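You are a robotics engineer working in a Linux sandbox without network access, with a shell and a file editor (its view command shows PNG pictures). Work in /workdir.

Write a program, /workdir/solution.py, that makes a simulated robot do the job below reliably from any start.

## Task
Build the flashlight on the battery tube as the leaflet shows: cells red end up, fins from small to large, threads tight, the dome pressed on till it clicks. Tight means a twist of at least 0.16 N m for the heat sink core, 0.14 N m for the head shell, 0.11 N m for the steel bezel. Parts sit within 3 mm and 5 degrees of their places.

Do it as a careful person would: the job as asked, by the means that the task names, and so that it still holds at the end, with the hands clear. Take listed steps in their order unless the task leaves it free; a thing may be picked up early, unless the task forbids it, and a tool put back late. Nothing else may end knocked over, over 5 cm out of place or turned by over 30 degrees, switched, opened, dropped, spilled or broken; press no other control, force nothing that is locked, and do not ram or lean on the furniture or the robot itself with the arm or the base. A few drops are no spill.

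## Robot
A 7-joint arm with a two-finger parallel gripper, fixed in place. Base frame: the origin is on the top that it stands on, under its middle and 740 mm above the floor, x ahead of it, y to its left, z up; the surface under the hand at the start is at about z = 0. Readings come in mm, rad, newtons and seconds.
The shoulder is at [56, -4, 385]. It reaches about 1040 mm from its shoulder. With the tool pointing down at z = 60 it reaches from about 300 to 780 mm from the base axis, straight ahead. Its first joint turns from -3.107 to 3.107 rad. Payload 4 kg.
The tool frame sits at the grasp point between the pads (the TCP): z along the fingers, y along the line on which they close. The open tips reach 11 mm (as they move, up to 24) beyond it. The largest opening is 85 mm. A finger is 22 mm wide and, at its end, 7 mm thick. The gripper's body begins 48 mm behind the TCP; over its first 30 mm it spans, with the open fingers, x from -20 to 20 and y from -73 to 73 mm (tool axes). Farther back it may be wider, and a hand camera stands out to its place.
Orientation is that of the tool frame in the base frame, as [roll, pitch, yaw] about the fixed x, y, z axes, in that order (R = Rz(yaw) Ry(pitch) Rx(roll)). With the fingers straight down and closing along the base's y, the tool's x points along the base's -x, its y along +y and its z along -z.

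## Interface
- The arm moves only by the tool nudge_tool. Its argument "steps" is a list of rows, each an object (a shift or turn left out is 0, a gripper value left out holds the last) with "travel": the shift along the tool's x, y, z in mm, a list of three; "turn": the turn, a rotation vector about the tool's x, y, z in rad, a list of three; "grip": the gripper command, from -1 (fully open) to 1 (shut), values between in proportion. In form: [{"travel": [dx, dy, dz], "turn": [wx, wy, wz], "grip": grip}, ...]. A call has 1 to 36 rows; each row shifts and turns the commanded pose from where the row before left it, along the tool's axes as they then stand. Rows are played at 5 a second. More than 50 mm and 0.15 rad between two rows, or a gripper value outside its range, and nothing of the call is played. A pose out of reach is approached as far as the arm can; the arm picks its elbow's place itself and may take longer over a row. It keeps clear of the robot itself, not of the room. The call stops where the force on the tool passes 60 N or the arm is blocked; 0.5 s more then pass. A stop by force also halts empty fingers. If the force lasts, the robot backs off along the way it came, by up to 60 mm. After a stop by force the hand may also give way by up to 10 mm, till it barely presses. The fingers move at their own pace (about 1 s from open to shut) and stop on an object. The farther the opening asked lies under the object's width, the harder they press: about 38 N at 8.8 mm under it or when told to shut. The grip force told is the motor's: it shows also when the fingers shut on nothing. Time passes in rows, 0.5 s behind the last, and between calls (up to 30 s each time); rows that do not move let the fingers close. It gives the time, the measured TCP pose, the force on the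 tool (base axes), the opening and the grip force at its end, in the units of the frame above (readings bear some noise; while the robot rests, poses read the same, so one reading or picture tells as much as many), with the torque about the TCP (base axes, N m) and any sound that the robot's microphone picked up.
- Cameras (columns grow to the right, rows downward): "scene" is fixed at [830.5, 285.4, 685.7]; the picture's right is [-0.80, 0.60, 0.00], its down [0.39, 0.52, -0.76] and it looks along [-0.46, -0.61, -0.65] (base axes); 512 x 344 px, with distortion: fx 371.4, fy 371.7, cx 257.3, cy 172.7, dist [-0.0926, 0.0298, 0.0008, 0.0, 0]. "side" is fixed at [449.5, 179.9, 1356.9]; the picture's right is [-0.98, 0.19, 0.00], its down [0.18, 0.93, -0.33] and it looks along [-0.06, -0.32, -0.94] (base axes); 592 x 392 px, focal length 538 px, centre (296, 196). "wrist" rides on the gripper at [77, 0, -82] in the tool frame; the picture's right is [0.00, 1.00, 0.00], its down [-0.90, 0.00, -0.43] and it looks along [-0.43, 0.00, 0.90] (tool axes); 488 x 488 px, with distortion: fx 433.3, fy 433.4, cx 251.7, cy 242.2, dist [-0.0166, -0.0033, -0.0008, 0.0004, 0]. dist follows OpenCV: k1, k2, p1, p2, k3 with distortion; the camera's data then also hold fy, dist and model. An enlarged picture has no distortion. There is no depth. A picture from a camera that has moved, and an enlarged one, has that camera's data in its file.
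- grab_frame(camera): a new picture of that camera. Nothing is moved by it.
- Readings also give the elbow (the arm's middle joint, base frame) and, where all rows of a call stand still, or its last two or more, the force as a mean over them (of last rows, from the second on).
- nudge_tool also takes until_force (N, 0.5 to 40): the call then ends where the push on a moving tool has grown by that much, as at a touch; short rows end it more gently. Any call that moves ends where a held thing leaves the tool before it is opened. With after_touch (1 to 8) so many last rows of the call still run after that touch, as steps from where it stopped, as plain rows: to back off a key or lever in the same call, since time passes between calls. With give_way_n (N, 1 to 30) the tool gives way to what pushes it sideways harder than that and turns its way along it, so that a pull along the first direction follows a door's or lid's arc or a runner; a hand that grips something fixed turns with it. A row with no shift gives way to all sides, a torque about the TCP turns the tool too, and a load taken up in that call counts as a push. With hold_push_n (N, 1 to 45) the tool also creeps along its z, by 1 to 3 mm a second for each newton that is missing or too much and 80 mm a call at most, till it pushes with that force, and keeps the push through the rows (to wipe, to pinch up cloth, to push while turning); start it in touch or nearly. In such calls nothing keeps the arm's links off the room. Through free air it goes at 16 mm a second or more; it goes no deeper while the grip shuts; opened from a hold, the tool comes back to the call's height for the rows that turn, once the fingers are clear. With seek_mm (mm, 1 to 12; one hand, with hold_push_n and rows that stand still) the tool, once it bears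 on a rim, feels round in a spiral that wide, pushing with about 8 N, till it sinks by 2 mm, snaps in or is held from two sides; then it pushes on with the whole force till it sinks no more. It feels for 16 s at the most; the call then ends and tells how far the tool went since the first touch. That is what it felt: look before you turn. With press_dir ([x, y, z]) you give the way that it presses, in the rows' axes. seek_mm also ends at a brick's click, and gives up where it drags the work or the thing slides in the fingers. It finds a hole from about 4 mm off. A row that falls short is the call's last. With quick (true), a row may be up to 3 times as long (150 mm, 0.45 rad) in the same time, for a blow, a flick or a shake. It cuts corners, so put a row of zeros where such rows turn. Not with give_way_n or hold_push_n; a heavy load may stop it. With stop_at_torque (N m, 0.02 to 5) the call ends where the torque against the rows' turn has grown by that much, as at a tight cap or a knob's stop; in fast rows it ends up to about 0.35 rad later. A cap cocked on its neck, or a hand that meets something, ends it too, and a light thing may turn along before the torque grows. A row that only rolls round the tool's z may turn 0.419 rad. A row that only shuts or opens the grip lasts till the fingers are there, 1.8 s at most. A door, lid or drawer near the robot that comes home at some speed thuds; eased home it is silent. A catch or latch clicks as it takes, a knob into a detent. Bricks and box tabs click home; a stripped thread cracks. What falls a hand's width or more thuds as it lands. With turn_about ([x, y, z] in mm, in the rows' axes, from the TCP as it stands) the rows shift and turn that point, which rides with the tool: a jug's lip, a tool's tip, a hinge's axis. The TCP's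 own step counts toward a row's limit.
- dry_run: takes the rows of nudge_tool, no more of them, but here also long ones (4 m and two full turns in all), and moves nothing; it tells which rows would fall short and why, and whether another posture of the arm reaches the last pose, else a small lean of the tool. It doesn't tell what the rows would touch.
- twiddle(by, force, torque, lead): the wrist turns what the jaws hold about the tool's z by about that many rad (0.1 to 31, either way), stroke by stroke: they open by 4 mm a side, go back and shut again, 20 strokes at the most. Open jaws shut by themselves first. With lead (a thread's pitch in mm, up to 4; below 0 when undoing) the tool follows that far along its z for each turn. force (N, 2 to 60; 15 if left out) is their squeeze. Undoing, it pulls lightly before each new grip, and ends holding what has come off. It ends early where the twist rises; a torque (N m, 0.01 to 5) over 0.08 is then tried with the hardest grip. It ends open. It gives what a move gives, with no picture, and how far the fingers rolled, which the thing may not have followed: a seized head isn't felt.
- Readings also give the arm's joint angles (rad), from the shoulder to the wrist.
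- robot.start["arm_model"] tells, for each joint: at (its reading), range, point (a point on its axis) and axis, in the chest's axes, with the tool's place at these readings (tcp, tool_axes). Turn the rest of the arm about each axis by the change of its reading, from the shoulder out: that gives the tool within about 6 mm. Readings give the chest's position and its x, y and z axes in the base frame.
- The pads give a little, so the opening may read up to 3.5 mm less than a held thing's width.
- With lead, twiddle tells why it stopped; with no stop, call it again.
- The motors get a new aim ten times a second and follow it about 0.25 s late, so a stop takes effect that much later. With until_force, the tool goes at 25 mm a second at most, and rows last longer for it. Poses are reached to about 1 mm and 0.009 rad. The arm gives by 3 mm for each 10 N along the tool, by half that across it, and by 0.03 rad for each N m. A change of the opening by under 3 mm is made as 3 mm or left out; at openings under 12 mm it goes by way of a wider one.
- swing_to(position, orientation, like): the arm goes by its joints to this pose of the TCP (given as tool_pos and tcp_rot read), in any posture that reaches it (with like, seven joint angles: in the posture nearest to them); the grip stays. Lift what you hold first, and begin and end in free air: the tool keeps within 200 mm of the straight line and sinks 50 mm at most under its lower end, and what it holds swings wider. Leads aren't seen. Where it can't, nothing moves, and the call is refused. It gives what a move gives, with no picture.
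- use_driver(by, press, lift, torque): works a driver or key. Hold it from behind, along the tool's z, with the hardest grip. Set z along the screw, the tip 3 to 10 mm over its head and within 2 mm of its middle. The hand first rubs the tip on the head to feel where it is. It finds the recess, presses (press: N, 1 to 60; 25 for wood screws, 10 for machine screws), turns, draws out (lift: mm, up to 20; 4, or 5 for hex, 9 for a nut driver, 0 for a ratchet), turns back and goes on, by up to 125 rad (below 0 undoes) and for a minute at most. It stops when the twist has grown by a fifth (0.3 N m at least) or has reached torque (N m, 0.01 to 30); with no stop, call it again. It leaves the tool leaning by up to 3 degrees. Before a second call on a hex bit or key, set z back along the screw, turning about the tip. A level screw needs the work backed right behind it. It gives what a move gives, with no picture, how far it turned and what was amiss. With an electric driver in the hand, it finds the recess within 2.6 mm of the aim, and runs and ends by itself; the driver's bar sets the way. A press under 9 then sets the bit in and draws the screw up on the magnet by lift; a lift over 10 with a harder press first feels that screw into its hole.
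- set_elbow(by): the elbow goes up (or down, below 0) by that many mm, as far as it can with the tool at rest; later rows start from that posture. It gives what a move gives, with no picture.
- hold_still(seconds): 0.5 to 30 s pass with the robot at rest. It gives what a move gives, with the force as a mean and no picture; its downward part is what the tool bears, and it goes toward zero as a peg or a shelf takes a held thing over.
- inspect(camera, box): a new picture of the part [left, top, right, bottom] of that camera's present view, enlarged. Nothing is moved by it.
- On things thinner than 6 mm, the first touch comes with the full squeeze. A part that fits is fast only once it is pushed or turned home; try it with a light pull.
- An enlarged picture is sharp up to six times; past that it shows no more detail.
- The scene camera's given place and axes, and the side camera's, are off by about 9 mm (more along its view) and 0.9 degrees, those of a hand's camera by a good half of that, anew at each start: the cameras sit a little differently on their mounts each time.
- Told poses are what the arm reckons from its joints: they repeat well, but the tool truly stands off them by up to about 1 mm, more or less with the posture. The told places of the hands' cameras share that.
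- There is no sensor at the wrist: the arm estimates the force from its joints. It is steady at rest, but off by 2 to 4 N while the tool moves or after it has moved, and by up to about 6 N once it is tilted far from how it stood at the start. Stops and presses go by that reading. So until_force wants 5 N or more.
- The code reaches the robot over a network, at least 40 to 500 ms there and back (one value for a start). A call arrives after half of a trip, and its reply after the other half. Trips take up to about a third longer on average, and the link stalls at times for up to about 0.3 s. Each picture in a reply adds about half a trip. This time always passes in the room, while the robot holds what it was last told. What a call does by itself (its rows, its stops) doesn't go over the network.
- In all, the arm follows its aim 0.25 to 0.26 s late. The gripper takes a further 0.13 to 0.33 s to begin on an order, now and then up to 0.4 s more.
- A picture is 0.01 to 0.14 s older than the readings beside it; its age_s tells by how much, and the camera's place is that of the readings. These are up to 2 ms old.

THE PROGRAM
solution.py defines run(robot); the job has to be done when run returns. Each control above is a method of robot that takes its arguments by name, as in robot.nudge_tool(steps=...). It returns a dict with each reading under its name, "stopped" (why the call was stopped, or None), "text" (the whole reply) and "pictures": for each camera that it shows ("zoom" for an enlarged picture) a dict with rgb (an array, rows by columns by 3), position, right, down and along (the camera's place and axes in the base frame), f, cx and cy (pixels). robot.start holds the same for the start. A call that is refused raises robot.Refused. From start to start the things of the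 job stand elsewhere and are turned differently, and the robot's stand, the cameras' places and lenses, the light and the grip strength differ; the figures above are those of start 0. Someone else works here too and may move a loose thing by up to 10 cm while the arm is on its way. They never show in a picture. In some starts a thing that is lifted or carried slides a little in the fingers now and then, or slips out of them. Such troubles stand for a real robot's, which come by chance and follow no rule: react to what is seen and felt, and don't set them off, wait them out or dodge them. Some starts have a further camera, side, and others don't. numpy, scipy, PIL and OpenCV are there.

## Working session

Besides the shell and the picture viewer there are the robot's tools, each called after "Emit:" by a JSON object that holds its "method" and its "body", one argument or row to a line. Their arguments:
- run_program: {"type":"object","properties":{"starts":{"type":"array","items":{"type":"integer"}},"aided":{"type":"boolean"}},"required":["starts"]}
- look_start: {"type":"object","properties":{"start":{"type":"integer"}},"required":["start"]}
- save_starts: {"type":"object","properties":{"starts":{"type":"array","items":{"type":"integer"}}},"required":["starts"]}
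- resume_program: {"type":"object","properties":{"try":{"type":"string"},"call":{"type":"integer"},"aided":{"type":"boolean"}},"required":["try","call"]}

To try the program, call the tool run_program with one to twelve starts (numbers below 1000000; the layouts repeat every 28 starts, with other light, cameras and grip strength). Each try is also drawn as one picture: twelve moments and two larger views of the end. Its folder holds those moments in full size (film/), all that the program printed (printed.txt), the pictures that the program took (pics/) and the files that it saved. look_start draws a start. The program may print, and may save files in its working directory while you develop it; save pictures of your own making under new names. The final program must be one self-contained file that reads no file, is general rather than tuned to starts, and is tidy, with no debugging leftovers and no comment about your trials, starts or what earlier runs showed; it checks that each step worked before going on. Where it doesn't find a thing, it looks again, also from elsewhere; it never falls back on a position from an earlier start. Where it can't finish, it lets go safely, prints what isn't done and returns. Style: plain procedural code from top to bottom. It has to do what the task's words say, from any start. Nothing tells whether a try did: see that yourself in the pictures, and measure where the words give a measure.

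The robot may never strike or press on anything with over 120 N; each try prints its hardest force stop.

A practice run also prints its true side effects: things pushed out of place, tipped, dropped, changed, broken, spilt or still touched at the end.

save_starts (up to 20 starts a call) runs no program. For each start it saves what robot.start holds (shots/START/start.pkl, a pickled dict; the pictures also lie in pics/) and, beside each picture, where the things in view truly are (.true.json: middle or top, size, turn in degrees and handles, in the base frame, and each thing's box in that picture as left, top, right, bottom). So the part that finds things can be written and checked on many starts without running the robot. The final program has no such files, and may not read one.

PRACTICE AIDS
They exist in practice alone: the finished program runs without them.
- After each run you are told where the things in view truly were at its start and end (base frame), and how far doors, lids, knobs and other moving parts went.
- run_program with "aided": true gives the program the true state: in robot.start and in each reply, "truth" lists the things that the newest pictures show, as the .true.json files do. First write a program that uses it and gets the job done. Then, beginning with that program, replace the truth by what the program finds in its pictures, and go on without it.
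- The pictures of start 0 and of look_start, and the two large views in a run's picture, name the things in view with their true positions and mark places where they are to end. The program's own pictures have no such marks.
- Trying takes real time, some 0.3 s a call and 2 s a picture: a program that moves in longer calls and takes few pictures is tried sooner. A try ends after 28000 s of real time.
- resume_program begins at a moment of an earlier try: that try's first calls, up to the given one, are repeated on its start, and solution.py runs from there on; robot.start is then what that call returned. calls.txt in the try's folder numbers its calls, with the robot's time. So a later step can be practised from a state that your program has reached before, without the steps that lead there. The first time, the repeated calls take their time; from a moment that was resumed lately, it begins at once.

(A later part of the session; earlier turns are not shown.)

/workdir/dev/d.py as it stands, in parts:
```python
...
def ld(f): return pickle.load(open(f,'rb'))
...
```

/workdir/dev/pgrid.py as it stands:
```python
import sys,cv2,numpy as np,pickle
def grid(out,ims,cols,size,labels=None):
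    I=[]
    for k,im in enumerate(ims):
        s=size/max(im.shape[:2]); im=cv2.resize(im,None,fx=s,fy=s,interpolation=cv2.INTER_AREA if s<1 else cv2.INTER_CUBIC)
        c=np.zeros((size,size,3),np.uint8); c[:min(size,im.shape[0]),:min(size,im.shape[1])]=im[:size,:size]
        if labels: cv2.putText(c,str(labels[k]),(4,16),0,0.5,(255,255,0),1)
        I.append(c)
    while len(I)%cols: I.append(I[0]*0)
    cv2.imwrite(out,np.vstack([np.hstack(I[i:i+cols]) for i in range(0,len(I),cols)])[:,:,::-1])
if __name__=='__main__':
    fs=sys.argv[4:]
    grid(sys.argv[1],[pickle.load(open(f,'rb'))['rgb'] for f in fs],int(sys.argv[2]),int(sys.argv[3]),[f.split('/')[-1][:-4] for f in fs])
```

Emit:
{"method": "run_program", "body": {
  "starts": [14,3]
}}

```text
start 14: the program ran to its end; ended at 1114 s after 441 calls; force stops 0; side effects: none; picture: runs/017_start14/film.png
truly, at the start (base frame, mm): yellow cell middle [433.0, -271.0, 33.0], turned 2.0 degrees; yellow cell middle [403.0, -330.0, 38.0], turned -143.0 degrees; yellow cell middle [348.0, -248.0, 33.0], turned 25.0 degrees; driver board middle [367.0, -89.0, 7.0], turned -137.0 degrees; dimmer ring middle [551.0, -258.0, 11.0], turned -172.0 degrees; spacer ring middle [706.0, -154.0, 17.0], turned -172.0 degrees; small copper fin middle [634.0, -246.0, 18.0], turned -172.0 degrees; spacer ring middle [717.0, -235.0, 17.0], turned -172.0 degrees; medium copper fin middle [645.0, -328.0, 18.0], turned -172.0 degrees; spacer ring middle [729.0, -316.0, 17.0], turned -172.0 degrees; large copper fin middle [622.0, -165.0, 18.0], turned -172.0 degrees; led pill middle [352.0, -11.0, 7.0], turned -2.0 degrees; reflector middle [-42.0, -231.0, 16.0], turned 125.0 degrees; glow gasket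 middle [185.0, -233.0, 15.0], turned -180.0 degrees; domed lens middle [185.0, -151.0, 19.0], turned -180.0 degrees; heat sink core middle [562.0, -339.0, 42.0], turned -172.0 degrees
truly, at the end (base frame, mm): yellow cell middle [405.0, -163.0, 49.0], turned -12.0 degrees; yellow cell middle [388.0, -173.0, 49.0], turned -130.0 degrees; yellow cell middle [406.0, -183.0, 49.0], turned 30.0 degrees; driver board middle [399.0, -173.0, 88.0], turned -123.0 degrees; dimmer ring middle [400.0, -173.0, 95.0], turned -178.0 degrees; spacer ring middle [400.0, -173.0, 115.0], turned 168.0 degrees; small copper fin middle [400.0, -173.0, 109.0], turned -162.0 degrees; spacer ring middle [400.0, -173.0, 103.0], turned 174.0 degrees; medium copper fin middle [400.0, -173.0, 122.0], turned -174.0 degrees; spacer ring middle [400.0, -173.0, 128.0], turned 157.0 degrees; large copper fin middle [400.0, -173.0, 135.0], turned 173.0 degrees; led pill middle [400.0, -173.0, 150.0], turned -31.0 degrees; centring ring middle [399.0, -173.0, 157.0], turned -155.0 degrees; reflector middle [400.0, -173.0, 170.0], turned -151.0 degrees; glow gasket middle [185.0, -232.0, 15.0], turned 177.0 degrees; domed lens middle [185.0, -151.0, 19.0], turned -180.0 degrees
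 -0.03] 0.78
[413 1055s] grasp reflector (array([ -42.38, -230.15,    0.  ]), array([0., 0., 1.])) [ 0.38  2.88 -0.12 65.8 ]
[417 1062s] closed 47.6 47.8 [-0.07 -0.08  0.38]
[418 1065s] pick reflector held
[421 1070s] in hand reflector [ 7.54 -0.28 46.41] [ 1.05 -0.28 -0.04] [-0.12  0.   -0.99] 0.65 0.65
[422 1072s] lined up reflector [0.   0.07 9.41] [ 0. -0.  1.]
[423 1078s] lowered reflector True [ 0.48 -0.28  0.91] 154.4123726586179
[426 1081s] seat reflector [-0.74  0.5   0.15] 153.65322103025028 [ 0.02 -0.01  1.  ] 0.69 0.69
[426 1081s] ---- checkpoint 16 gasket cpu 51
[429 1089s] grasp gasket (array([ 183.99, -232.51,   11.  ]), array([0., 0., 1.])) [ 0.12  0.    0.   70.4 ]
[433 1097s] closed 52.4 52.4 [ 0.91  0.11 -0.02]
[434 1098s]   ! nudge_tool stopped in row 5: the held thing left the tool; the commanded pose is now the measured one [] [0.1, -2.0, 0.6] 
[434 1098s] pick gasket held
Traceback (most recent call last):
  File "solution.py", line 1392, in run
    build(job)
    ~~~~~^^^^^
  File "solution.py", line 1323, in build
    fit_part(job, name, seat)
    ~~~~~~~~^^^^^^^^^^^^^^^^^
  File "solution.py", line 1282, in fit_part
    fetch(job, name, near)
    ~~~~~^^^^^^^^^^^^^^^^^
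  File "solution.py", line 1203, in fetch
    search(job, name, near)
    ~~~~~~^^^^^^^^^^^^^^^^^
  File "solution.py", line 1189, in search
    if not take_stock(job, views, [name], lambda point: np.linalg.norm((point - near)[:2]) < 170, fallen=True):
           ~~~~~~~~~~^^^^^^^^^^^^^^^^^^^^^^^^^^^^^^^^^^^^^^^^^^^^^^^^^^^^^^^^^^^^^^^^^^^^^^^^^^^^^^^^^^^^^^^^^
  File "solution.py", line 953, in take_stock
    for axes in [[UP]] + [lying] * (name in ("cell", "core") or fallen and shape.height > 20):
                         ~~~~~~~~^~~~~~~~~~~~~~~~~~~~~~~~~~~~~~~~~~~~~~~~~~~~~~~~~~~~~~~~~~~~
TypeError: can't multiply sequence by non-int of type 'numpy.bool'
[441 1114s] FAILED ar)
    ~~~~~~^^^^^^^^^^^^^^^^^
  File "solution.py", line 1189, in search
    if not take_stock(job, views, [name], lambda point: np.linalg.norm((point - near)[:2]) < 170, fallen=True):
           ~~~~~~~~~~^^^^^^^^^^^^^^^^^^^^^^^^^^^^^^^^^^^^^^^^^^^^^^^^^^^^^^^^^^^^^^^^^^^^^^^^^^^^^^^^^^^^^^^^^
  File "solution.py", line 953, in take_stock
    for axes in [[UP]] + [lying] * (name in ("cell", "core") or fallen and shape.height > 20):
                         ~~~~~~~~^~~~~~~~~~~~~~~~~~~~~~~~~~~~~~~~~~~~~~~~~~~~~~~~~~~~~~~~~~~~
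TypeError: can't multiply sequence by non-int of type 'numpy.bool'

start 3: the program ran to its end; ended at 1022 s after 430 calls; force stops 0; side effects: none; picture: runs/017_start3/film.png
truly, at the start (base frame, mm): yellow cell middle [460.0, -253.0, 38.0], turned -169.0 degrees; yellow cell middle [474.0, -358.0, 33.0], turned 145.0 degrees; yellow cell middle [-44.0, -275.0, 33.0], turned -176.0 degrees; driver board middle [533.0, -28.0, 11.0], turned 112.0 degrees; dimmer ring middle [550.0, -129.0, 11.0], turned -97.0 degrees; spacer ring middle [734.0, -52.0, 17.0], turned -172.0 degrees; small copper fin middle [662.0, -145.0, 18.0], turned -172.0 degrees; spacer ring middle [746.0, -133.0, 17.0], turned -172.0 degrees; medium copper fin middle [674.0, -226.0, 18.0], turned -172.0 degrees; spacer ring middle [757.0, -215.0, 17.0], turned -172.0 degrees; large copper fin middle [651.0, -64.0, 18.0], turned -172.0 degrees; led pill middle [451.0, -50.0, 7.0], turned 3.0 degrees; reflector middle [366.0, 1.0, 16.0], turned -42.0 degrees; glow gasket middle [185.0, -233.0, 15.0], turned 180.0 degrees; domed lens middle [185.0, -151.0, 19.0], turned 180.0 degrees; heat sink core middle [568.0, -222.0, 29.0], turned -103.0 degrees
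truly, at the end (base frame, mm): yellow cell middle [406.0, -163.0, 49.0], turned -177.0 degrees; yellow cell middle [388.0, -173.0, 49.0], turned 152.0 degrees; yellow cell middle [406.0, -183.0, 49.0], turned -91.0 degrees; driver board middle [400.0, -172.0, 88.0], turned 31.0 degrees; dimmer ring middle [400.0, -173.0, 95.0], turned -111.0 degrees; spacer ring middle [399.0, -173.0, 128.0], turned 166.0 degrees; small copper fin middle [400.0, -173.0, 109.0], turned 169.0 degrees; spacer ring middle [400.0, -172.0, 103.0], turned 166.0 degrees; medium copper fin middle [400.0, -173.0, 122.0], turned 179.0 degrees; spacer ring middle [400.0, -173.0, 115.0], turned 174.0 degrees; large copper fin middle [400.0, -172.0, 135.0], turned 168.0 degrees; led pill middle [400.0, -172.0, 150.0], turned -22.0 degrees; reflector middle [366.0, 1.0, 16.0], turned -42.0 degrees; glow gasket middle [185.0, -233.0, 15.0], turned -180.0 degrees; domed lens middle [185.0, -151.0, 19.0], turned -180.0 degrees; heat sink core middle [400.0, -173.0, 112.0], turned 137.0 degrees
axes: [[1.0, 0.0, 0.0], [0.0, 1.0, 0.0], [0.0, 0.0, 1.0]]
fingers rolled: 2.077
strokes: 3
stopped: the twist at the wrist rose to the torque asked for
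[407 961s] seat shell [-0.14 -0.42  0.81] 139.40881839874982 [0. 0. 1.] 0.7 0.83
[407 961s] ---- checkpoint 15 reflector cpu 49
[413 982s] rolled reflector 2.0 [-0.92  0.61 -0.06] 0.34
[415 989s] rolled reflector -2.0 [-0.74 -1.81 -0.05] 0.24
[416 996s] grasp reflector (array([  68.73, -424.87,   -6.65]), array([ 0.03, -0.02,  1.  ])) [ 0.25  0.    0.   65.8 ]
[420 1002s] closed 48.1 47.8 [-0.38  0.5   0.34]
[421 1004s] pick reflector held
[425 1014s] in hand reflector [-1.88  0.67 45.51] [-1.34  0.67 -0.15] [ 0.03  0.   -1.  ] 0.17 0.17
[425 1014s] in hand reflector [-10.57   0.98  45.43] [-10.04   0.98  -0.23] [ 0.43  0.   -0.9 ] 0.28 0.28
[425 1014s] in hand reflector [-13.75   0.77  43.19] [-13.22   0.77  -2.47] [ 0.54  0.01 -0.84] 0.22 0.22
Traceback (most recent call last):
  File "solution.py", line 1392, in run
    build(job)
    ~~~~~^^^^^
  File "solution.py", line 1323, in build
    fit_part(job, name, seat)
    ~~~~~~~~^^^^^^^^^^^^^^^^^
  File "solution.py", line 1282, in fit_part
    fetch(job, name, near)
    ~~~~~^^^^^^^^^^^^^^^^^
  File "solution.py", line 1203, in fetch
    search(job, name, near)
    ~~~~~~^^^^^^^^^^^^^^^^^
  File "solution.py", line 1189, in search
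    if not take_stock(job, views, [name], lambda point: np.linalg.norm((point - near)[:2]) < 170, fallen=True):
           ~~~~~~~~~~^^^^^^^^^^^^^^^^^^^^^^^^^^^^^^^^^^^^^^^^^^^^^^^^^^^^^^^^^^^^^^^^^^^^^^^^^^^^^^^^^^^^^^^^^
  File "solution.py", line 953, in take_stock
    for axes in [[UP]] + [lying] * (name in ("cell", "core") or fallen and shape.height > 20):
                         ~~~~~~~~^~~~~~~~~~~~~~~~~~~~~~~~~~~~~~~~~~~~~~~~~~~~~~~~~~~~~~~~~~~~
TypeError: can't multiply sequence by non-int of type 'numpy.bool'
[430 1021s] FAILED ar)
    ~~~~~~^^^^^^^^^^^^^^^^^
  File "solution.py", line 1189, in search
    if not take_stock(job, views, [name], lambda point: np.linalg.norm((point - near)[:2]) < 170, fallen=True):
           ~~~~~~~~~~^^^^^^^^^^^^^^^^^^^^^^^^^^^^^^^^^^^^^^^^^^^^^^^^^^^^^^^^^^^^^^^^^^^^^^^^^^^^^^^^^^^^^^^^^
  File "solution.py", line 953, in take_stock
    for axes in [[UP]] + [lying] * (name in ("cell", "core") or fallen and shape.height > 20):
                         ~~~~~~~~^~~~~~~~~~~~~~~~~~~~~~~~~~~~~~~~~~~~~~~~~~~~~~~~~~~~~~~~~~~~
TypeError: can't multiply sequence by non-int of type 'numpy.bool'
```

```bash
cd /workdir; grep -E '^\[' runs/017_start14/printed.txt | grep -v -e checkpoint -e 'pick .* held' -e FAILED | sed -e 's/array//g' -e 's/  */ /g' | cut -c1-150; grep -A16 'twiddle' runs/017_start14/printed.txt | grep -v '^\[' | head -40
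```

```text
[33 74s] calibrate [ 0.48 1.95 4.33 -0. -0. 0. 399.09 -172.66 0. -0.25 0.2 0. 10.7 -10.56 -1.96 -0.21 0.3 -0.04 -0.24 0.14 -0.05] 11 92 0.106059247970
[56 147s] pockets 0.04071459551159285 0.9528720016668988 0.00014149915630436134
[58 149s] pockets 0.01247100813358179 0.7726418802992624 0.00014149915630436134
[60 151s] pockets 0.2237349093325477 1.0431538688653659 0.00014149915630436134
[60 151s] stock [('cell', 0.23)] 20
[65 167s] rolled cell 2.0 [ 0.33 -0.39 0. ] 0.82
[67 180s] rolled cell -2.0 [0.14 0.32 0. ] 0.81
[68 188s] grasp cell (([ 431.78, -270.9 , 0. ]), ([0., 0., 1.])) [ 0.01 3.14 0. 36.4 ]
[72 195s] closed 18.0 18.4 [ 0.02 -0.1 -0.22]
[76 200s] in hand cell [ 1.45 -0.43 81.08] [ 1.52 -0.43 0.18] [-0. 0. -1.] 0.75 0.8
[82 207s] lined up cell [0.17 0.07 4.42] [0. 0. 1.]
[83 213s] lowered cell False [ 0.55 0.43 14.42] 30.421696151981394
[86 216s] seat cell [-0.85 -0.92 -0.62] 15.377512594669966 [-0. 0.01 1. ] 0.68 0.36
[89 220s] grasp cell (([ 402.67, -329.37, 6. ]), ([0., 0., 1.])) [ 0.01 3.14 0. 36.4 ]
[93 228s] closed 18.0 18.4 [-0.17 0.77 0.58]
[97 233s] in hand cell [ 1.59 -0.29 82.71] [ 0.97 -0.29 1.01] [ 0. 0. -1.] 0.77 0.77
[102 239s] lined up cell [-0.01 0.25 5.68] [0. 0. 1.]
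[103 245s] lowered cell False [ 0.39 0.25 13.48] 29.482631459048832
[106 248s] seat cell [-1.4 0.42 -0.41] 15.589500539047258 [0. 0.01 1. ] 0.61 0.34
[109 252s] grasp cell (([ 347.06, -247.98, 0. ]), ([0., 0., 1.])) [ 0.01 3.14 0. 36.4 ]
[113 259s] closed 18.0 18.4 [-0.36 -0.02 0.38]
[117 265s] in hand cell [ 1.95 -0.84 81.62] [ 1.51 -0.84 0.12] [-0. 0.01 -1. ] 0.73 0.78
[123 272s] lined up cell [-0.3 -0.3 4.88] [-0.01 0. 1. ]
[124 278s] lowered cell False [-0.2 -0.5 13.08] 29.081715137023053
[127 281s] seat cell [0.17 1.1 0.29] 16.292004129591923 [-0.01 -0.01 1. ] 0.7 0.62
[133 294s] rolled board 2.0 [ 0.34 -0.03 0. ] 0.86
[135 306s] rolled board -2.0 [0.05 0.34 0. ] 0.84
[136 313s] grasp board (([366.27, -88.52, 0. ]), ([0., 0., 1.])) [ 0.05 2.62 0. 37.2 ]
[140 320s] closed 19.2 19.2 [ 0.03 -0.18 0.18]
[144 326s] in hand board [ 1.36 -0.2 30.22] [ 1.51 -0.2 0.42] [-0.01 -0. -1. ] 0.83 0.78
[150 333s] lined up board [-0.27 0.57 4.58] [-0. -0. 1.]
[151 336s] lowered board False [ 0.23 -0.03 -0.42] 80.58067836646043
[154 339s] seat board [-1.33 0.15 -0.61] 80.39034274245127 [0.01 0. 1. ] 0.85 0.92
[157 344s] grasp core (([ 561.33, -339.5 , 8.88]), ([0.01, 0. , 1. ])) [ 0. 3.14 0. 52. ]
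[161 352s] closed 34.0 34 [0.53 0.2 0.89]
[165 358s] in hand core [ 1.63 -0.29 65.74] [ 2.04 -0.29 1.72] [-0.01 0. -1. ] 0.49 0.63
[167 361s] lined up core [-0.03 -0.18 9.24] [0. 0. 1.]
[168 365s] lowered core True [0.15 0.06 5.95] 82.04567946419156
[169 434s] twiddle time: 434.1
[170 462s] ! twiddle the twist at the wrist rose to the torque asked for [] [0.3, -1.8, 0.8] 
[170 462s] twiddle time: 462.5
[173 466s] seat core [1.27 0.62 3.52] 79.61506792399312 [-0.04 -0.02 1. ] 0.48 0.95
[177 474s] grasp dimmer (([ 549.66, -257.88, 6. ]), ([0., 0., 1.])) [ 0. 3.14 0. 69.6 ]
[181 482s] closed 52.0 51.6 [ 0.34 -0.12 0.55]
[185 488s] in hand dimmer [ 1.25 -0.24 23.62] [ 1.66 -0.24 0.32] [ 0. 0. -1.] 0.72 0.82
[186 490s] lined up dimmer [-0.01 -0.18 10.09] [-0. -0. 1.]
[187 498s] lowered dimmer True [ 0.79 -0.08 0.69] 89.78640648613727
[190 501s] seat dimmer [-0.71 0.46 0.75] 89.8534169437442 [-0.02 0.01 1. ] 0.64 0.78
[195 515s] rolled spacer 2.0 [-0.05 0.01 0. ] 0.8
[197 528s] rolled spacer -2.0 [0.27 0.65 0. ] 0.8
[198 535s] grasp spacer (([ 716.03, -234.24, 14. ]), ([0., 0., 1.])) [ 0. 3.14 0. 62. ]
[202 543s] closed 44.0 44 [-0.03 0.04 -0.33]
[206 550s] in hand spacer [ 1.61 -0.21 22.57] [ 1.57 -0.21 0.27] [ 0.01 -0. -1. ] 0.74 0.73
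[211 556s] lined up spacer [-0.07 -0.14 5.43] [ 0.01 -0. 1. ]
[212 560s] lowered spacer True [ 0.94 0.23 39.96] 139.05778149943535
[213 565s] ! nudge_tool stopped in row 2: it sank and bears again, or is held from two sides; the commanded pose is now the measured one [] [-1.8, 0.0
[213 565s] sought [ 1.56 -0.47 0.82] 99.92215398679289
[216 568s] seat spacer [0.12 0.23 0.64] 99.74211367029524 [-0. -0.01 1. ] 0.8 0.73
[220 576s] grasp small fin (([ 633.02, -246.11, 14. ]), ([0., 0., 1.])) [ 0.16 3.14 0. 64.8 ]
[224 584s] closed 46.8 46.8 [ 0.38 -0.19 -0.2 ]
[228 590s] in hand small fin [ 0.51 -0.26 22.71] [ 0.55 -0.26 -0.09] [-0. 0.01 -1. ] 0.81 0.97
[231 594s] lined up small fin [ 0.12 -0.12 7.89] [ 0. -0. 1.]
[232 601s] lowered small fin True [ 0.32 -0.22 0.99] 105.08593107165197
[235 604s] seat small fin [-0.29 0.71 0.75] 104.85016224616206 [0. 0. 1.] 0.79 1.0
[239 612s] grasp spacer (([ 704.41, -153.2 , 14. ]), ([0., 0., 1.])) [ 0. 3.14 0. 62. ]
[243 620s] closed 43.2 44 [-0.41 -0. -0.73]
[247 627s] in hand spacer [ 2.21 -0.24 22.02] [ 1.81 -0.24 0.12] [ 0. -0. -1.] 0.74 0.72
[253 634s] lined up spacer [0.09 0.47 4.5 ] [-0. 0. 1.]
[254 639s] lowered spacer True [ 0.79 -0.53 1.1 ] 113.19980916767972
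[257 642s] seat spacer [-0.93 -0.41 0.78] 112.88455308120639 [0. 0.02 1. ] 0.78 0.65
[262 656s] rolled medium fin 2.0 [ 0.52 -0.39 0. ] 0.83
[264 668s] rolled medium fin -2.0 [0.56 0.22 0. ] 0.84
[265 676s] grasp medium fin (([ 644.11, -327.32, 14. ]), ([0., 0., 1.])) [ 0. 3.14 0. 70.2 ]
[269 682s] closed 52.0 52.2 [0.29 0.02 0.54]
[273 690s] in hand medium fin [ 1.78 -0.24 22.57] [ 1.96 -0.24 -0.13] [-0.01 -0. -1. ] 0.76 0.45
[279 696s] lined up medium fin [-0.19 -0.84 5.53] [-0. 0.01 1. ]
[280 702s] lowered medium fin True [ 0.64 -0.8 1.03] 118.12511223798629
[283 705s] seat medium fin [-0.05 -0.41 1.09] 118.18819740705813 [-0.02 0.01 1. ] 0.78 0.94
[285 711s] grasp spacer (([ 727.32, -315.67, 14. ]), ([0., 0., 1.])) [ 0.41 3.14 0.12 62. ]
[289 719s] closed 43.2 44 [-0.69 -0.27 0.09]
[293 727s] in hand spacer [-1.74 -0.24 24.21] [ 1.47 -0.24 0.52] [ 0.14 0. -0.99] 0.79 0.73
[297 732s] lined up spacer [-0.08 -0.03 6.78] [-0. 0. 1.]
[298 737s] lowered spacer False [ 0.92 -0.33 0.68] 125.78020568513132
[301 740s] seat spacer [-1.34 -0.03 -0.31] 124.7851333194259 [0.02 0.01 1. ] 0.76 0.57
[304 746s] grasp large fin (([ 621.17, -164.95, 14. ]), ([0., 0., 1.])) [ 0. 3.14 0. 75.8 ]
[308 754s] closed 57.6 57.8 [-0.27 0.35 0.51]
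[312 760s] in hand large fin [ 2. -0.24 21.25] [ 1.65 -0.24 -0.15] [-0. 0. -1.] 0.76 0.47
[318 766s] lined up large fin [-0.3 0.78 4.74] [-0. 0. 1.]
[319 771s] lowered large fin True [ 0.65 -0.42 0.85] 130.94719456118364
[322 774s] seat large fin [-0.62 0.16 1.14] 131.2376097698355 [-0.01 0. 1. ] 0.75 0.95
[328 787s] rolled pill 2.0 [0.13 0.11 0. ] 0.85
[330 800s] rolled pill -2.0 [0.04 0.5 0. ] 0.84
[331 807s] grasp pill (([351.06, -10.75, 0. ]), ([0., 0., 1.])) [ 0. 3.14 0. 44. ]
[335 815s] closed 26.0 26 [-0.56 -0.35 0.65]
[339 822s] in hand pill [ 2.15 -0.18 28.82] [ 1.55 -0.18 -0.08] [-0. -0. -1.] 0.79 0.45
[345 829s] lined up pill [ 0.24 -0.55 4.47] [ 0. -0. 1.]
[346 832s] lowered pill True [ 0.54 -0.35 0.87] 142.87473495286835
[349 835s] seat pill [-0.38 -0.08 2.31] 144.31385787161892 [-0. -0.01 1. ] 0.85 0.99
[353 840s] grasp centring ring (([ 267.77, -232.54, 14. ]), ([0., 0., 1.])) [ 0.01 3.14 0. 34. ]
[357 848s] closed 15.6 16 [0.63 0.44 0.95]
[361 854s] in hand centring ring [ 1.03 -0.23 25.9 ] [ 1.17 -0.23 0. ] [ 0.02 0. -1. ] 0.7 0.11
[363 857s] lined up centring ring [0.06 0.1 8.53] [0. 0. 1.]
[364 861s] lowered centring ring True [-0.14 0.2 0.63] 153.63158892134047
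[367 864s] seat centring ring [-0.67 0.18 2.43] 155.42976506512315 [ 0. -0.01 1. ] 0.82 0.96
[371 870s] grasp shell (([241.16, 19.13, 0. ]), ([0., 0., 1.])) [ 3.87 3.4 -0.38 75.4 ]
[375 878s] closed 56.8 57.4 [0.17 0.2 0.21]
[379 887s] in hand shell [14.87 -0.27 34.79] [ 1.89 -0.27 -0.3 ] [-0.37 0. -0.93] 0.58 0.73
[381 892s] stood shell (([ 565.19, -205.47, 5.37]), ([-0., 0., 1.])) [ 565.07 -205.03 6. ]
[386 899s] grasp shell (([ 563.12, -205.14, 6. ]), ([0., 0., 1.])) [ 0. 3.14 0. 75.4 ]
[390 907s] closed 56.4 57.4 [-0.02 0.34 -0.39]
[394 913s] in hand shell [ 1.85 -0.26 34.45] [ 1.61 -0.26 0.35] [ 0. -0. -1.] 0.6 0.78
[399 919s] lined up shell [-0.2 -0.07 5.56] [-0. 0. 1.]
[400 923s] lowered shell True [ 1.24 -0.64 5.65] 144.2534583100565
[401 989s] twiddle time: 988.9
[402 1016s] ! twiddle the twist at the wrist rose to the torque asked for [] [0.7, -1.3, 0.8] 
[402 1016s] twiddle time: 1016.4
[405 1020s] seat shell [ 0.09 -0.12 1.09] 139.68830259706652 [0. 0.01 1. ] 0.67 0.82
[410 1035s] rolled reflector 2.0 [ 0.26 0.04 -0.03] 0.77
[412 1048s] rolled reflector -2.0 [ 0.24 0.3 -0.03] 0.78
[413 1055s] grasp reflector (([ -42.38, -230.15, 0. ]), ([0., 0., 1.])) [ 0.38 2.88 -0.12 65.8 ]
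[417 1062s] closed 47.6 47.8 [-0.07 -0.08 0.38]
[421 1070s] in hand reflector [ 7.54 -0.28 46.41] [ 1.05 -0.28 -0.04] [-0.12 0. -0.99] 0.65 0.65
[422 1072s] lined up reflector [0. 0.07 9.41] [ 0. -0. 1.]
[423 1078s] lowered reflector True [ 0.48 -0.28 0.91] 154.4123726586179
[426 1081s] seat reflector [-0.74 0.5 0.15] 153.65322103025028 [ 0.02 -0.01 1. ] 0.69 0.69
[429 1089s] grasp gasket (([ 183.99, -232.51, 11. ]), ([0., 0., 1.])) [ 0.12 0. 0. 70.4 ]
[433 1097s] closed 52.4 52.4 [ 0.91 0.11 -0.02]
[434 1098s] ! nudge_tool stopped in row 5: the held thing left the tool; the commanded pose is now the measured one [] [0.1, -2.0, 0.6] 
tool_pos: [401.3, -172.9, 145.6]
tcp_rot: [-3.14, -0.005, 1.917]
force: [-0.5, -1.9, 0.6]
mean force: [-0.32, -2.0, 0.64]
ft_torque: [0.25, -0.04, 0.19]
gripper_width: 50.8
grip_force: 0.1
joint angles: [0.229, 0.85, 1.079, 2.082, -1.021, 0.89, -2.904]
elbow: [374.0, 64.1, 658.0]
chest position: [-0.0, -0.0, 384.7]
chest axes: [[1.0, 0.0, 0.0], [0.0, 1.0, 0.0], [0.0, 0.0, 1.0]]
fingers rolled: 16.406
strokes: 6
tool_pos: [400.8, -172.2, 145.3]
tcp_rot: [3.135, 0.002, -2.609]
force: [0.3, -1.8, 0.8]
mean force: [0.51, -1.94, 0.81]
ft_torque: [0.23, -0.01, 0.05]
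gripper_width: 50.8
grip_force: 0.0
joint angles: [-0.01, 0.672, 0.663, 2.077, -0.71, 0.637, -1.443]
elbow: [324.9, -9.0, 711.0]
chest position: [-0.0, -0.0, 384.7]
chest axes: [[1.0, 0.0, 0.0], [0.0, 1.0, 0.0], [0.0, 0.0, 1.0]]
fingers rolled: 2.077
strokes: 3
stopped: the twist at the wrist rose to the torque asked for
--
tool_pos: [399.7, -172.8, 176.9]
tcp_rot: [3.131, 0.002, 1.922]
force: [-0.1, -1.5, 2.1]
mean force: [-0.18, -1.49, 2.11]
ft_torque: [0.1, -0.05, 0.15]
gripper_width: 70.4
grip_force: 0.1
joint angles: [0.269, 0.782, 1.141, 2.077, -0.942, 0.927, -2.946]
elbow: [352.1, 70.9, 679.0]
chest position: [-0.0, -0.0, 384.7]
chest axes: [[1.0, 0.0, 0.0], [0.0, 1.0, 0.0], [0.0, 0.0, 1.0]]
fingers rolled: 16.406
```

```bash
cd /workdir; grep -E '^\[' runs/017_start3/printed.txt | grep -e 'in hand' -e lowered -e sought -e rolled -e stood -e stock -e 'pick.*[egd]$' -e seat -e 'grasp core'| grep -v held | sed -e 's/array//g' -e 's/  */ /g' | cut -c1-130; grep -e 'rolled:' -e strokes -e '^stopped' runs/017_start*/printed.txt; dev/py dev/fits.py -s250 017_start14 230-440 + 017_start3 407-430
```

```text
[61 137s] stock [('cell', 0.21)] 20
[66 153s] rolled cell 2.0 [ 0.87 -0.59 0. ] 0.82
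[68 165s] rolled cell -2.0 [0.63 0.2 0. ] 0.83
[77 186s] in hand cell [ 1.37 0.63 81.81] [1.37 0.63 0.21] [ 0. 0.01 -1. ] 0.73 0.76
[79 194s] lowered cell False [-0.29 -0.73 13.99] 29.990580221294294
[82 196s] seat cell [-0.75 0.88 -0.43] 15.57125907197382 [ 0.01 -0.02 1. ] 0.73 0.71
[93 211s] in hand cell [-0.6 2.85 81.37] [0.07 2.85 0.47] [-0. -0.03 -1. ] 0.75 0.79
[100 222s] lowered cell False [-0.13 -0.62 14.63] 30.63410257255785
[103 225s] seat cell [-1.15 -0.65 -0.08] 15.918009719257782 [0.01 0. 1. ] 0.75 0.42
[114 241s] in hand cell [ 0.23 2.55 80.92] [-0.05 2.55 0.22] [ 0. -0.02 -1. ] 0.73 0.76
[118 251s] lowered cell False [-0.47 -1. 12.68] 28.678281436220644
[121 253s] seat cell [-0.47 -0.07 -0.67] 15.333788585831805 [0. 0.01 1. ] 0.68 0.67
[132 271s] in hand board [-1.71 1.36 30.07] [-1.91 1.36 0.36] [-0.03 -0. -1. ] 0.73 0.88
[139 279s] lowered board True [0.14 0.08 3.09] 84.09349397044377
[140 296s] sought [-0.23 -1.32 -1.07] 79.92626321953112
[143 299s] seat board [ 0.24 -0.24 -0.73] 80.26713476824588 [-0. -0. 1.] 0.79 0.91
[147 307s] grasp core (([ 568.92, -186.34, 35.22]), ([-0.17, -0.97, -0.15])) [ 5.92 3.14 1.19 52. ]
[157 324s] in hand core [-37.62 1.07 27.81] [2.47 1.07 0.25] [ 0.93 -0. -0.38] 0.47 0.89
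[159 327s] stood core (([ 593.38, -191.65, 8.08]), ([-0., 0., 1.])) [ 593.2 -191.92 6. ]
[166 339s] grasp core (([ 593.3 , -189.25, 6. ]), ([0., 0., 1.])) [ 0. 3.14 0. 52. ]
[174 351s] in hand core [ 0.66 1.69 63.72] [0.35 1.69 0.62] [ 0. -0.02 -1. ] 0.44 0.69
[181 360s] lowered core True [-0.14 -0.48 3.98] 80.0805817873538
[186 459s] seat core [1.26 0.43 2.4 ] 78.50035211310265 [-0.04 -0.02 1. ] 0.51 0.93
[198 480s] in hand dimmer [-0.73 1.24 22.91] [-0.18 1.24 0.41] [ 0.01 0. -1. ] 0.73 0.84
[201 485s] lowered dimmer True [-0.28 -0.54 56.19] 145.28783350870495
[202 492s] sought [-0.99 -1.12 0.58] 89.6828325413703
[205 494s] seat dimmer [-0.55 0.12 0.7 ] 89.80345662831903 [-0. 0.01 1. ] 0.69 0.79
[210 507s] rolled spacer 2.0 [-0.13 -0.44 0. ] 0.81
[212 519s] rolled spacer -2.0 [-0.14 -0.3 0. ] 0.79
[221 539s] in hand spacer [-0.47 1.29 23.59] [-0.47 1.29 0.19] [ 0.01 -0. -1. ] 0.76 0.69
[228 548s] lowered spacer True [ 0.36 -0.86 45.41] 144.50821742306692
[229 553s] sought [-0.63 -1.62 -0.59] 98.50910943420175
[232 556s] seat spacer [-0.9 0.09 0.84] 99.93845881664811 [ 0.01 -0. 1. ] 0.81 0.71
[244 574s] in hand small fin [ 0.05 1.2 23.7 ] [0.52 1.2 0.1 ] [ 0.01 -0. -1. ] 0.75 0.44
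[251 585s] lowered small fin True [ 0.06 -1.16 1.5 ] 105.59988401295271
[254 588s] seat small fin [0.42 0.28 1.63] 105.73265535012465 [-0.02 0. 1. ] 0.79 0.97
[265 610s] in hand spacer [-0.66 1.26 23.55] [-0.12 1.26 0.35] [ 0.01 0. -1. ] 0.76 0.71
[272 618s] lowered spacer True [-0.19 -0.12 33.15] 145.2466546084063
[273 623s] sought [-0.46 -0.94 0.45] 112.54791376918539
[276 625s] seat spacer [0.3 0.43 0.65] 112.75196226485791 [-0.01 -0. 1. ] 0.81 0.68
[281 638s] rolled medium fin 2.0 [0.33 0.21 0. ] 0.81
[283 650s] rolled medium fin -2.0 [0.1 0.55 0. ] 0.8
[292 669s] in hand medium fin [ 0.16 1.24 23.05] [ 0.1 1.24 -0.05] [-0.01 -0. -1. ] 0.75 0.45
[294 676s] lowered medium fin True [-0.29 -0.33 1.15] 118.25171918239516
[297 679s] seat medium fin [0.14 0.9 1.44] 118.54478621550633 [-0.01 0. 1. ] 0.76 0.97
[308 698s] in hand spacer [-0.77 1.25 22.96] [-0.78 1.25 0.16] [ 0.01 -0. -1. ] 0.76 0.72
[315 706s] lowered spacer True [-0.23 -0.76 16.73] 141.83418496564954
[316 709s] sought [-0.21 -0.68 0.63] 125.73198516258346
[319 712s] seat spacer [-0.09 0.8 0.64] 125.7364416320642 [-0. -0.01 1. ] 0.81 0.67
[330 729s] in hand large fin [-0.88 1.23 20.87] [-1.27 1.23 -0.33] [-0. -0. -1.] 0.76 0.51
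[333 735s] lowered large fin True [-0.14 -0.39 12.73] 142.83309165299193
[334 737s] sought [-0.04 -0.99 1.13] 131.23309165299193
[337 740s] seat large fin [0.19 0.4 1.4 ] 131.5027923476249 [-0.01 0. 1. ] 0.76 0.97
[343 752s] rolled pill 2.0 [ 0.24 -0.42 0. ] 0.83
[345 764s] rolled pill -2.0 [-0.07 0.11 0. ] 0.86
[355 784s] in hand pill [-0.59 1.32 28.55] [-0.6 1.32 -0.05] [-0. -0. -1.] 0.77 0.46
[362 792s] lowered pill True [-0.09 -0.13 3.15] 145.15074529119707
[363 809s] sought [ 1.52 -0.52 1.05] 143.04963317974654
[366 812s] seat pill [0.9 0.37 1.57] 143.57375203502323 [ 0. -0.02 1. ] 0.86 0.96
[378 829s] in hand centring ring [ 0.74 1.22 25.32] [0.65 1.22 0.02] [ 0.02 0. -1. ] 0.68 0.1
[380 834s] lowered centring ring True [ 0.32 -0.59 1. ] 154.00017596408728
[383 837s] seat centring ring [0.58 0.78 1.5 ] 154.49778049019963 [ 0.01 -0. 1. ] 0.81 0.95
[395 854s] in hand shell [ 0.98 1.06 34.93] [0.39 1.06 0.23] [ 0. 0. -1.] 0.62 0.76
[402 863s] lowered shell True [ 0.36 -0.45 6.08] 144.67654259844088
[407 961s] seat shell [-0.14 -0.42 0.81] 139.40881839874982 [0. 0. 1.] 0.7 0.83
[413 982s] rolled reflector 2.0 [-0.92 0.61 -0.06] 0.34
[415 989s] rolled reflector -2.0 [-0.74 -1.81 -0.05] 0.24
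[425 1014s] in hand reflector [-1.88 0.67 45.51] [-1.34 0.67 -0.15] [ 0.03 0. -1. ] 0.17 0.17
[425 1014s] in hand reflector [-10.57 0.98 45.43] [-10.04 0.98 -0.23] [ 0.43 0. -0.9 ] 0.28 0.28
[425 1014s] in hand reflector [-13.75 0.77 43.19] [-13.22 0.77 -2.47] [ 0.54 0.01 -0.84] 0.22 0.22
runs/017_start14/printed.txt:fingers rolled: 16.406
runs/017_start14/printed.txt:strokes: 6
runs/017_start14/printed.txt:fingers rolled: 2.077
runs/017_start14/printed.txt:strokes: 3
runs/017_start14/printed.txt:stopped: the twist at the wrist rose to the torque asked for
runs/017_start14/printed.txt:fingers rolled: 16.406
runs/017_start14/printed.txt:strokes: 6
runs/017_start14/printed.txt:fingers rolled: 2.077
runs/017_start14/printed.txt:strokes: 3
runs/017_start14/printed.txt:stopped: the twist at the wrist rose to the torque asked for
runs/017_start3/printed.txt:fingers rolled: 16.406
runs/017_start3/printed.txt:strokes: 6
runs/017_start3/printed.txt:fingers rolled: 2.094
runs/017_start3/printed.txt:strokes: 3
runs/017_start3/printed.txt:stopped: the twist at the wrist rose to the torque asked for
runs/017_start3/printed.txt:fingers rolled: 16.406
runs/017_start3/printed.txt:strokes: 6
runs/017_start3/printed.txt:fingers rolled: 2.077
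runs/017_start3/printed.txt:strokes: 3
runs/017_start3/printed.txt:stopped: the twist at the wrist rose to the torque asked for
```

View /workdir/dev/a.png

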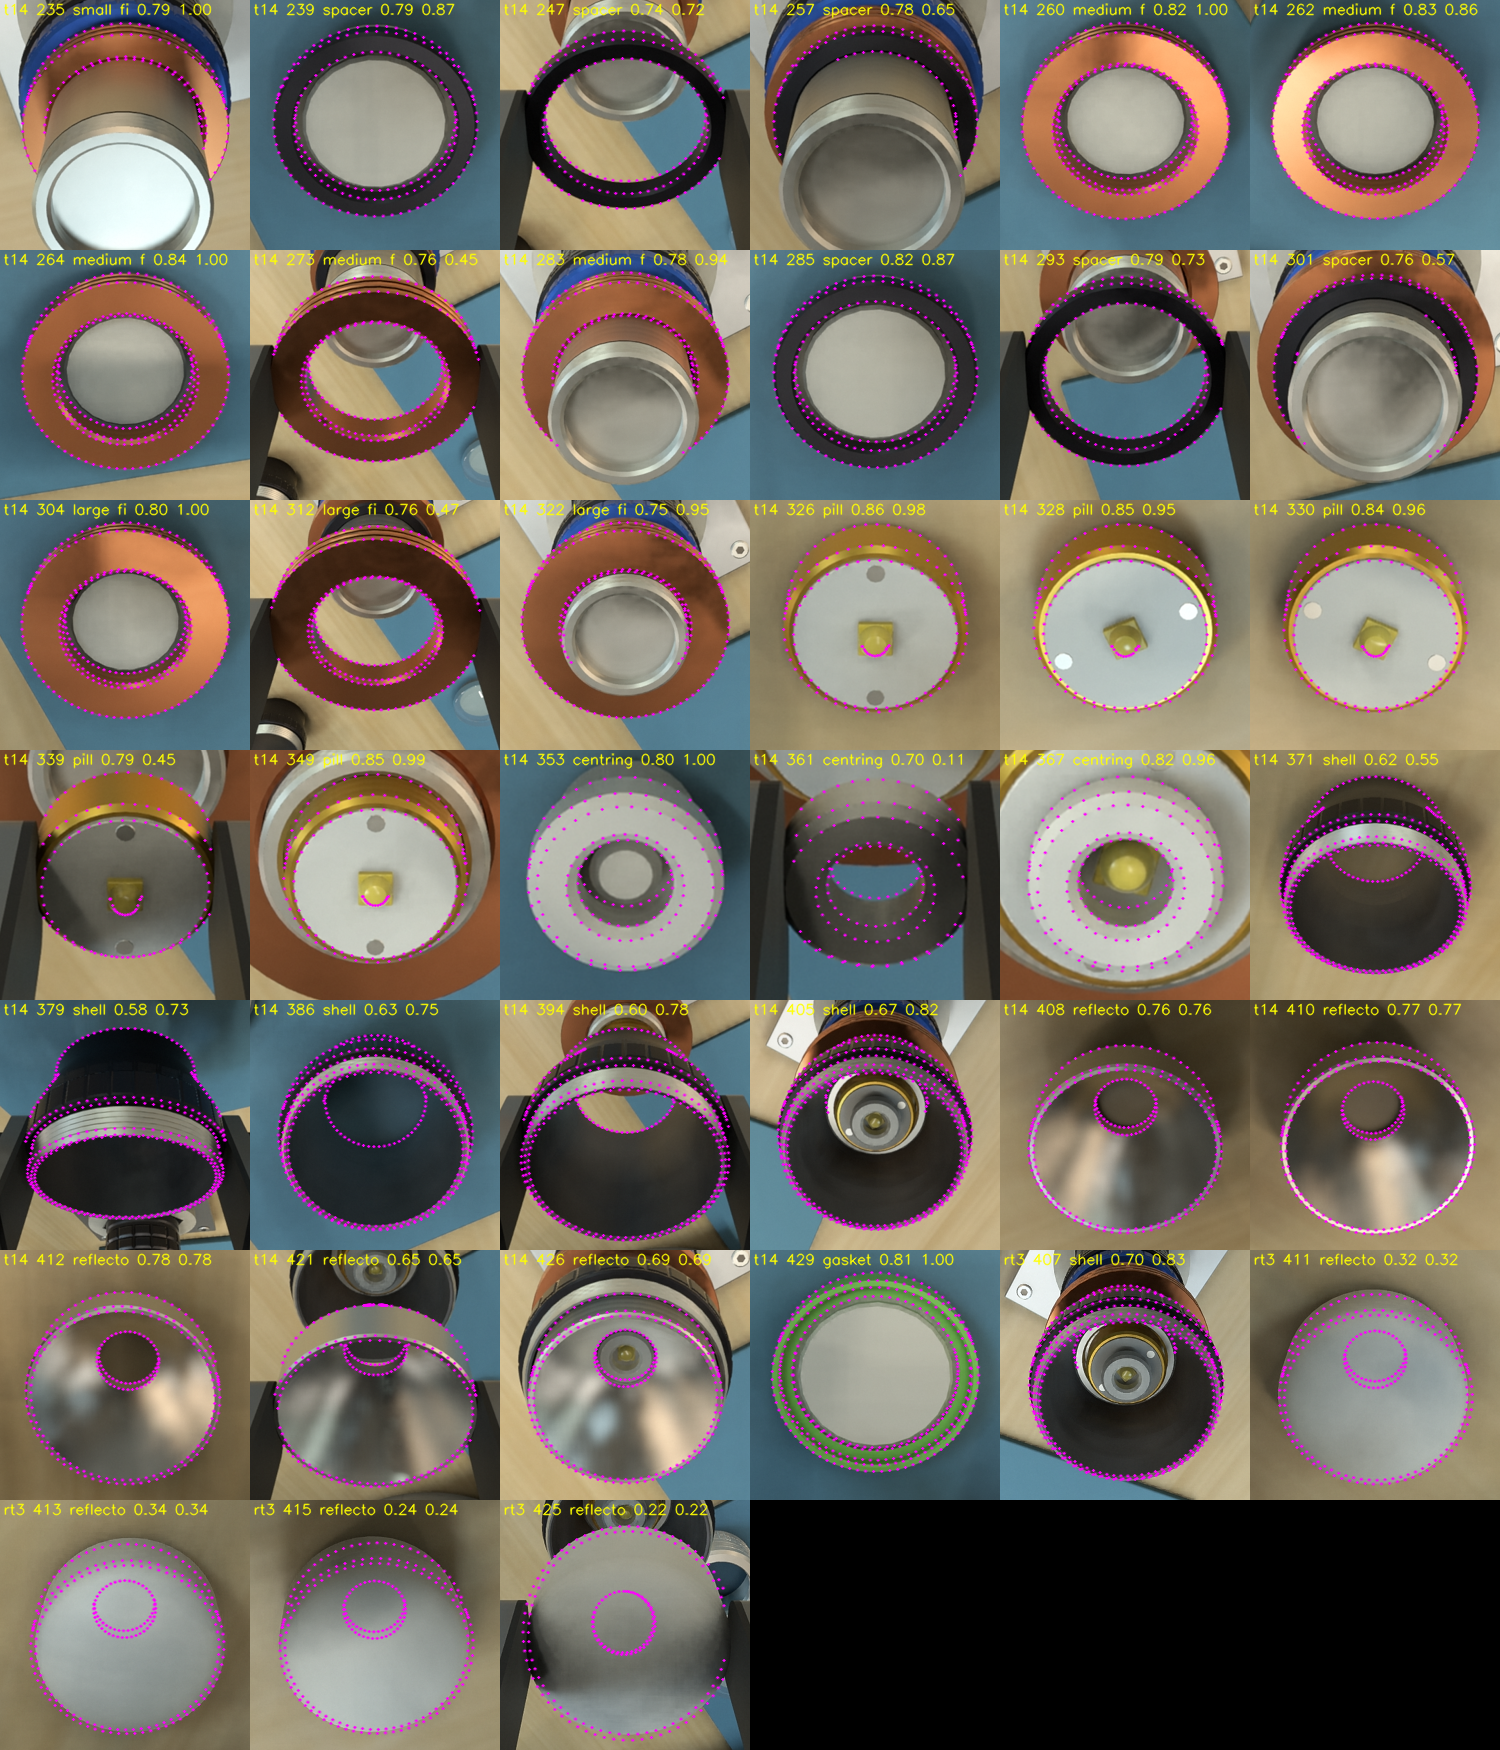

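```bash
cd /workdir; cat > /tmp/t.py <<'E'
from d import *
import re
np.set_printoptions(precision=2,suppress=True)
for run in ('017_start3','017_start14'):
    L=open(f'runs/{run}/printed.txt').read().splitlines(); print(L[0][:200])
    for l in L:
        m=re.match(r'\[(\d+) .*in hand (.*?) \[(.*?)\]',l)
        if m: n=int(m[1]); name,v,prior,fit,_=ld(f'runs/{run}/fit_{n:04d}.pkl'); rot=v.tool[1]; ih=np.array(m[3].split(),float)
        m=re.match(r'.*(sought|lowered \S+( fin| ring)? True) \[(.*?)\]',l)
        if m and name not in('cell',): print(n,name,m[1][:7],'x_tool',rot[:,0],'ih',ih[:2],'resid tool',(rot.T@np.array(m[3].split(),float))[:2])
E
dev/py /tmp/t.py; grep -n -A12 '^429 ' runs/017_start14/log.txt | cut -c1-210
```

```text
[33 67s] calibrate [  -4.32   -0.63    2.04    0.      0.     -0.01  400.2  -171.04    0.01   -0.18   -0.08    0.02   -1.08    0.6    -2.65   -0.67    0.13    0.22    0.25   -0.24    0.  ] 11 90 0.126
132 board lowered x_tool [ 0.96  0.26 -0.  ] ih [-1.71  1.36] resid tool [ 0.15 -0.03]
132 board sought x_tool [ 0.96  0.26 -0.  ] ih [-1.71  1.36] resid tool [-0.57  1.21]
174 core lowered x_tool [ 0.87 -0.5   0.  ] ih [0.66 1.69] resid tool [0.13 0.48]
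198 dimmer lowered x_tool [ 0.87 -0.5   0.  ] ih [-0.73  1.24] resid tool [0.24 0.48]
198 dimmer sought x_tool [ 0.87 -0.5   0.  ] ih [-0.73  1.24] resid tool [-0.3   1.46]
221 spacer lowered x_tool [ 0.86 -0.5  -0.  ] ih [-0.47  1.29] resid tool [0.72 0.48]
221 spacer sought x_tool [ 0.86 -0.5  -0.  ] ih [-0.47  1.29] resid tool [0.27 1.72]
244 small fin lowered x_tool [ 0.87 -0.5   0.  ] ih [0.05 1.2 ] resid tool [0.63 0.98]
265 spacer lowered x_tool [ 0.87 -0.5  -0.  ] ih [-0.66  1.26] resid tool [-0.16  0.12]
265 spacer sought x_tool [ 0.87 -0.5  -0.  ] ih [-0.66  1.26] resid tool [0.07 1.04]
292 medium fin lowered x_tool [ 0.87 -0.5  -0.  ] ih [0.16 1.24] resid tool [-0.09  0.43]
308 spacer lowered x_tool [ 0.87 -0.5  -0.  ] ih [-0.77  1.25] resid tool [0.12 0.78]
308 spacer sought x_tool [ 0.87 -0.5  -0.  ] ih [-0.77  1.25] resid tool [0.15 0.69]
330 large fin lowered x_tool [ 0.87 -0.5   0.  ] ih [-0.88  1.23] resid tool [0.09 0.36]
330 large fin sought x_tool [ 0.87 -0.5   0.  ] ih [-0.88  1.23] resid tool [0.46 0.87]
355 pill lowered x_tool [ 0.86 -0.5  -0.  ] ih [-0.59  1.32] resid tool [-0.02  0.15]
355 pill sought x_tool [ 0.86 -0.5  -0.  ] ih [-0.59  1.32] resid tool [ 1.57 -0.32]
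378 centring ring lowered x_tool [ 0.87 -0.5   0.01] ih [0.74 1.22] resid tool [0.58 0.35]
395 shell lowered x_tool [ 0.87 -0.5  -0.  ] ih [0.98 1.06] resid tool [0.51 0.22]
[33 74s] calibrate [   0.48    1.95    4.33   -0.     -0.      0.    399.09 -172.66    0.     -0.25    0.2     0.     10.7   -10.56   -1.96   -0.21    0.3    -0.04   -0.24    0.14   -0.05] 11 92 0.106
165 core lowered x_tool [ 0.86 -0.5  -0.  ] ih [ 1.63 -0.29] resid tool [ 0.09 -0.14]
185 dimmer lowered x_tool [ 0.87 -0.5   0.01] ih [ 1.25 -0.24] resid tool [ 0.73 -0.33]
206 spacer lowered x_tool [ 0.87 -0.5   0.  ] ih [ 1.61 -0.21] resid tool [ 0.85 -0.66]
206 spacer sought x_tool [ 0.87 -0.5   0.  ] ih [ 1.61 -0.21] resid tool [ 1.59 -0.37]
228 small fin lowered x_tool [-0.26 -0.96  0.  ] ih [ 0.51 -0.26] resid tool [ 0.13 -0.37]
247 spacer lowered x_tool [ 0.87 -0.5   0.  ] ih [ 2.21 -0.24] resid tool [0.95 0.07]
273 medium fin lowered x_tool [ 0.87 -0.5  -0.  ] ih [ 1.78 -0.24] resid tool [0.95 0.38]
312 large fin lowered x_tool [ 0.87 -0.5   0.  ] ih [ 2.   -0.24] resid tool [0.77 0.04]
339 pill lowered x_tool [ 0.86 -0.5  -0.  ] ih [ 2.15 -0.18] resid tool [0.64 0.03]
361 centring ring lowered x_tool [ 0.97 -0.26  0.  ] ih [ 1.03 -0.23] resid tool [-0.19 -0.16]
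394 shell lowered x_tool [ 0.87 -0.5  -0.  ] ih [ 1.85 -0.26] resid tool [ 1.38 -0.08]
421 reflector lowered x_tool [ 0.86 -0.5  -0.12] ih [ 7.54 -0.28] resid tool [0.44 0.  ]
428:429 inspect {'camera': 'wrist', 'box': [147, 147, 351, 351]} | time=None tool_pos=None force=None ft_torque=None gripper_width=None stopped=None
429-430 nudge_tool {'steps': 1} | time=1090.5 tool_pos=[183.5, -232.3, 78.2] force=[0.3, -1.0, -1.0] ft_torque=[0.05, 0.01, 0.17] gripper_width=70.8 stopped=None
430-431 nudge_tool {'steps': 10, 'until_force': 8} | time=1093.3 tool_pos=[183.6, -232.9, 36.5] force=[0.5, -0.9, 0.7] ft_torque=[0.0, 0.25, 0.3] gripper_width=70.8 stopped=None
431-432 nudge_tool {'steps': 3, 'until_force': 8} | time=1094.7 tool_pos=[185.0, -232.4, 33.7] force=[-0.2, -1.4, 0.6] ft_torque=[0.04, 0.06, 0.25] gripper_width=70.8 stopped=None
432-433 nudge_tool {'steps': 1} | time=1096.8 tool_pos=[184.9, -232.4, 33.6] force=[-0.3, -1.4, 0.6] ft_torque=[0.05, 0.05, 0.24] gripper_width=52.4 stopped=None
433-434 nudge_tool {'steps': 7} | time=1098.4 tool_pos=[184.3, -231.7, 54.1] force=[0.1, -2.0, 0.6] ft_torque=[0.19, -0.07, 0.08] gripper_width=47.6 stopped=stopped in row 5: the held thing left the tool; the c
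434-435 swing_to {} | time=1103.6 tool_pos=[399.9, -172.7, 350.5] force=[-0.9, -1.1, 0.6] ft_torque=[0.01, -0.24, 0.01] gripper_width=47.6 stopped=None
435-436 nudge_tool {'steps': 3} | time=1105.0 tool_pos=[400.4, -173.6, 230.0] force=[1.9, 0.0, 2.6] ft_torque=[-0.16, 0.24, 0.24] gripper_width=47.6 stopped=None
436-437 nudge_tool {'steps': 1} | time=1106.8 tool_pos=[399.7, -172.8, 230.4] force=[1.8, 0.4, 2.5] ft_torque=[-0.17, 0.17, 0.19] gripper_width=85.2 stopped=None
437-438 swing_to {} | time=1111.1 tool_pos=[314.3, -170.9, 322.7] force=[0.2, -1.0, 0.7] ft_torque=[0.06, -0.12, 0.1] gripper_width=85.2 stopped=None
438-439 inspect {'camera': 'wrist', 'box': [1, 1, 487, 487]} | time=None tool_pos=None force=None ft_torque=None gripper_width=None stopped=None
439-440 swing_to {} | time=1113.6 tool_pos=[414.6, -174.2, 322.6] force=[-1.8, -0.8, 2.0] ft_torque=[-0.15, -0.23, 0.19] gripper_width=85.2 stopped=None
440-441 inspect {'camera': 'wrist', 'box': [1, 1, 487, 487]} | time=None tool_pos=None force=None ft_torque=None gripper_width=None stopped=None
```

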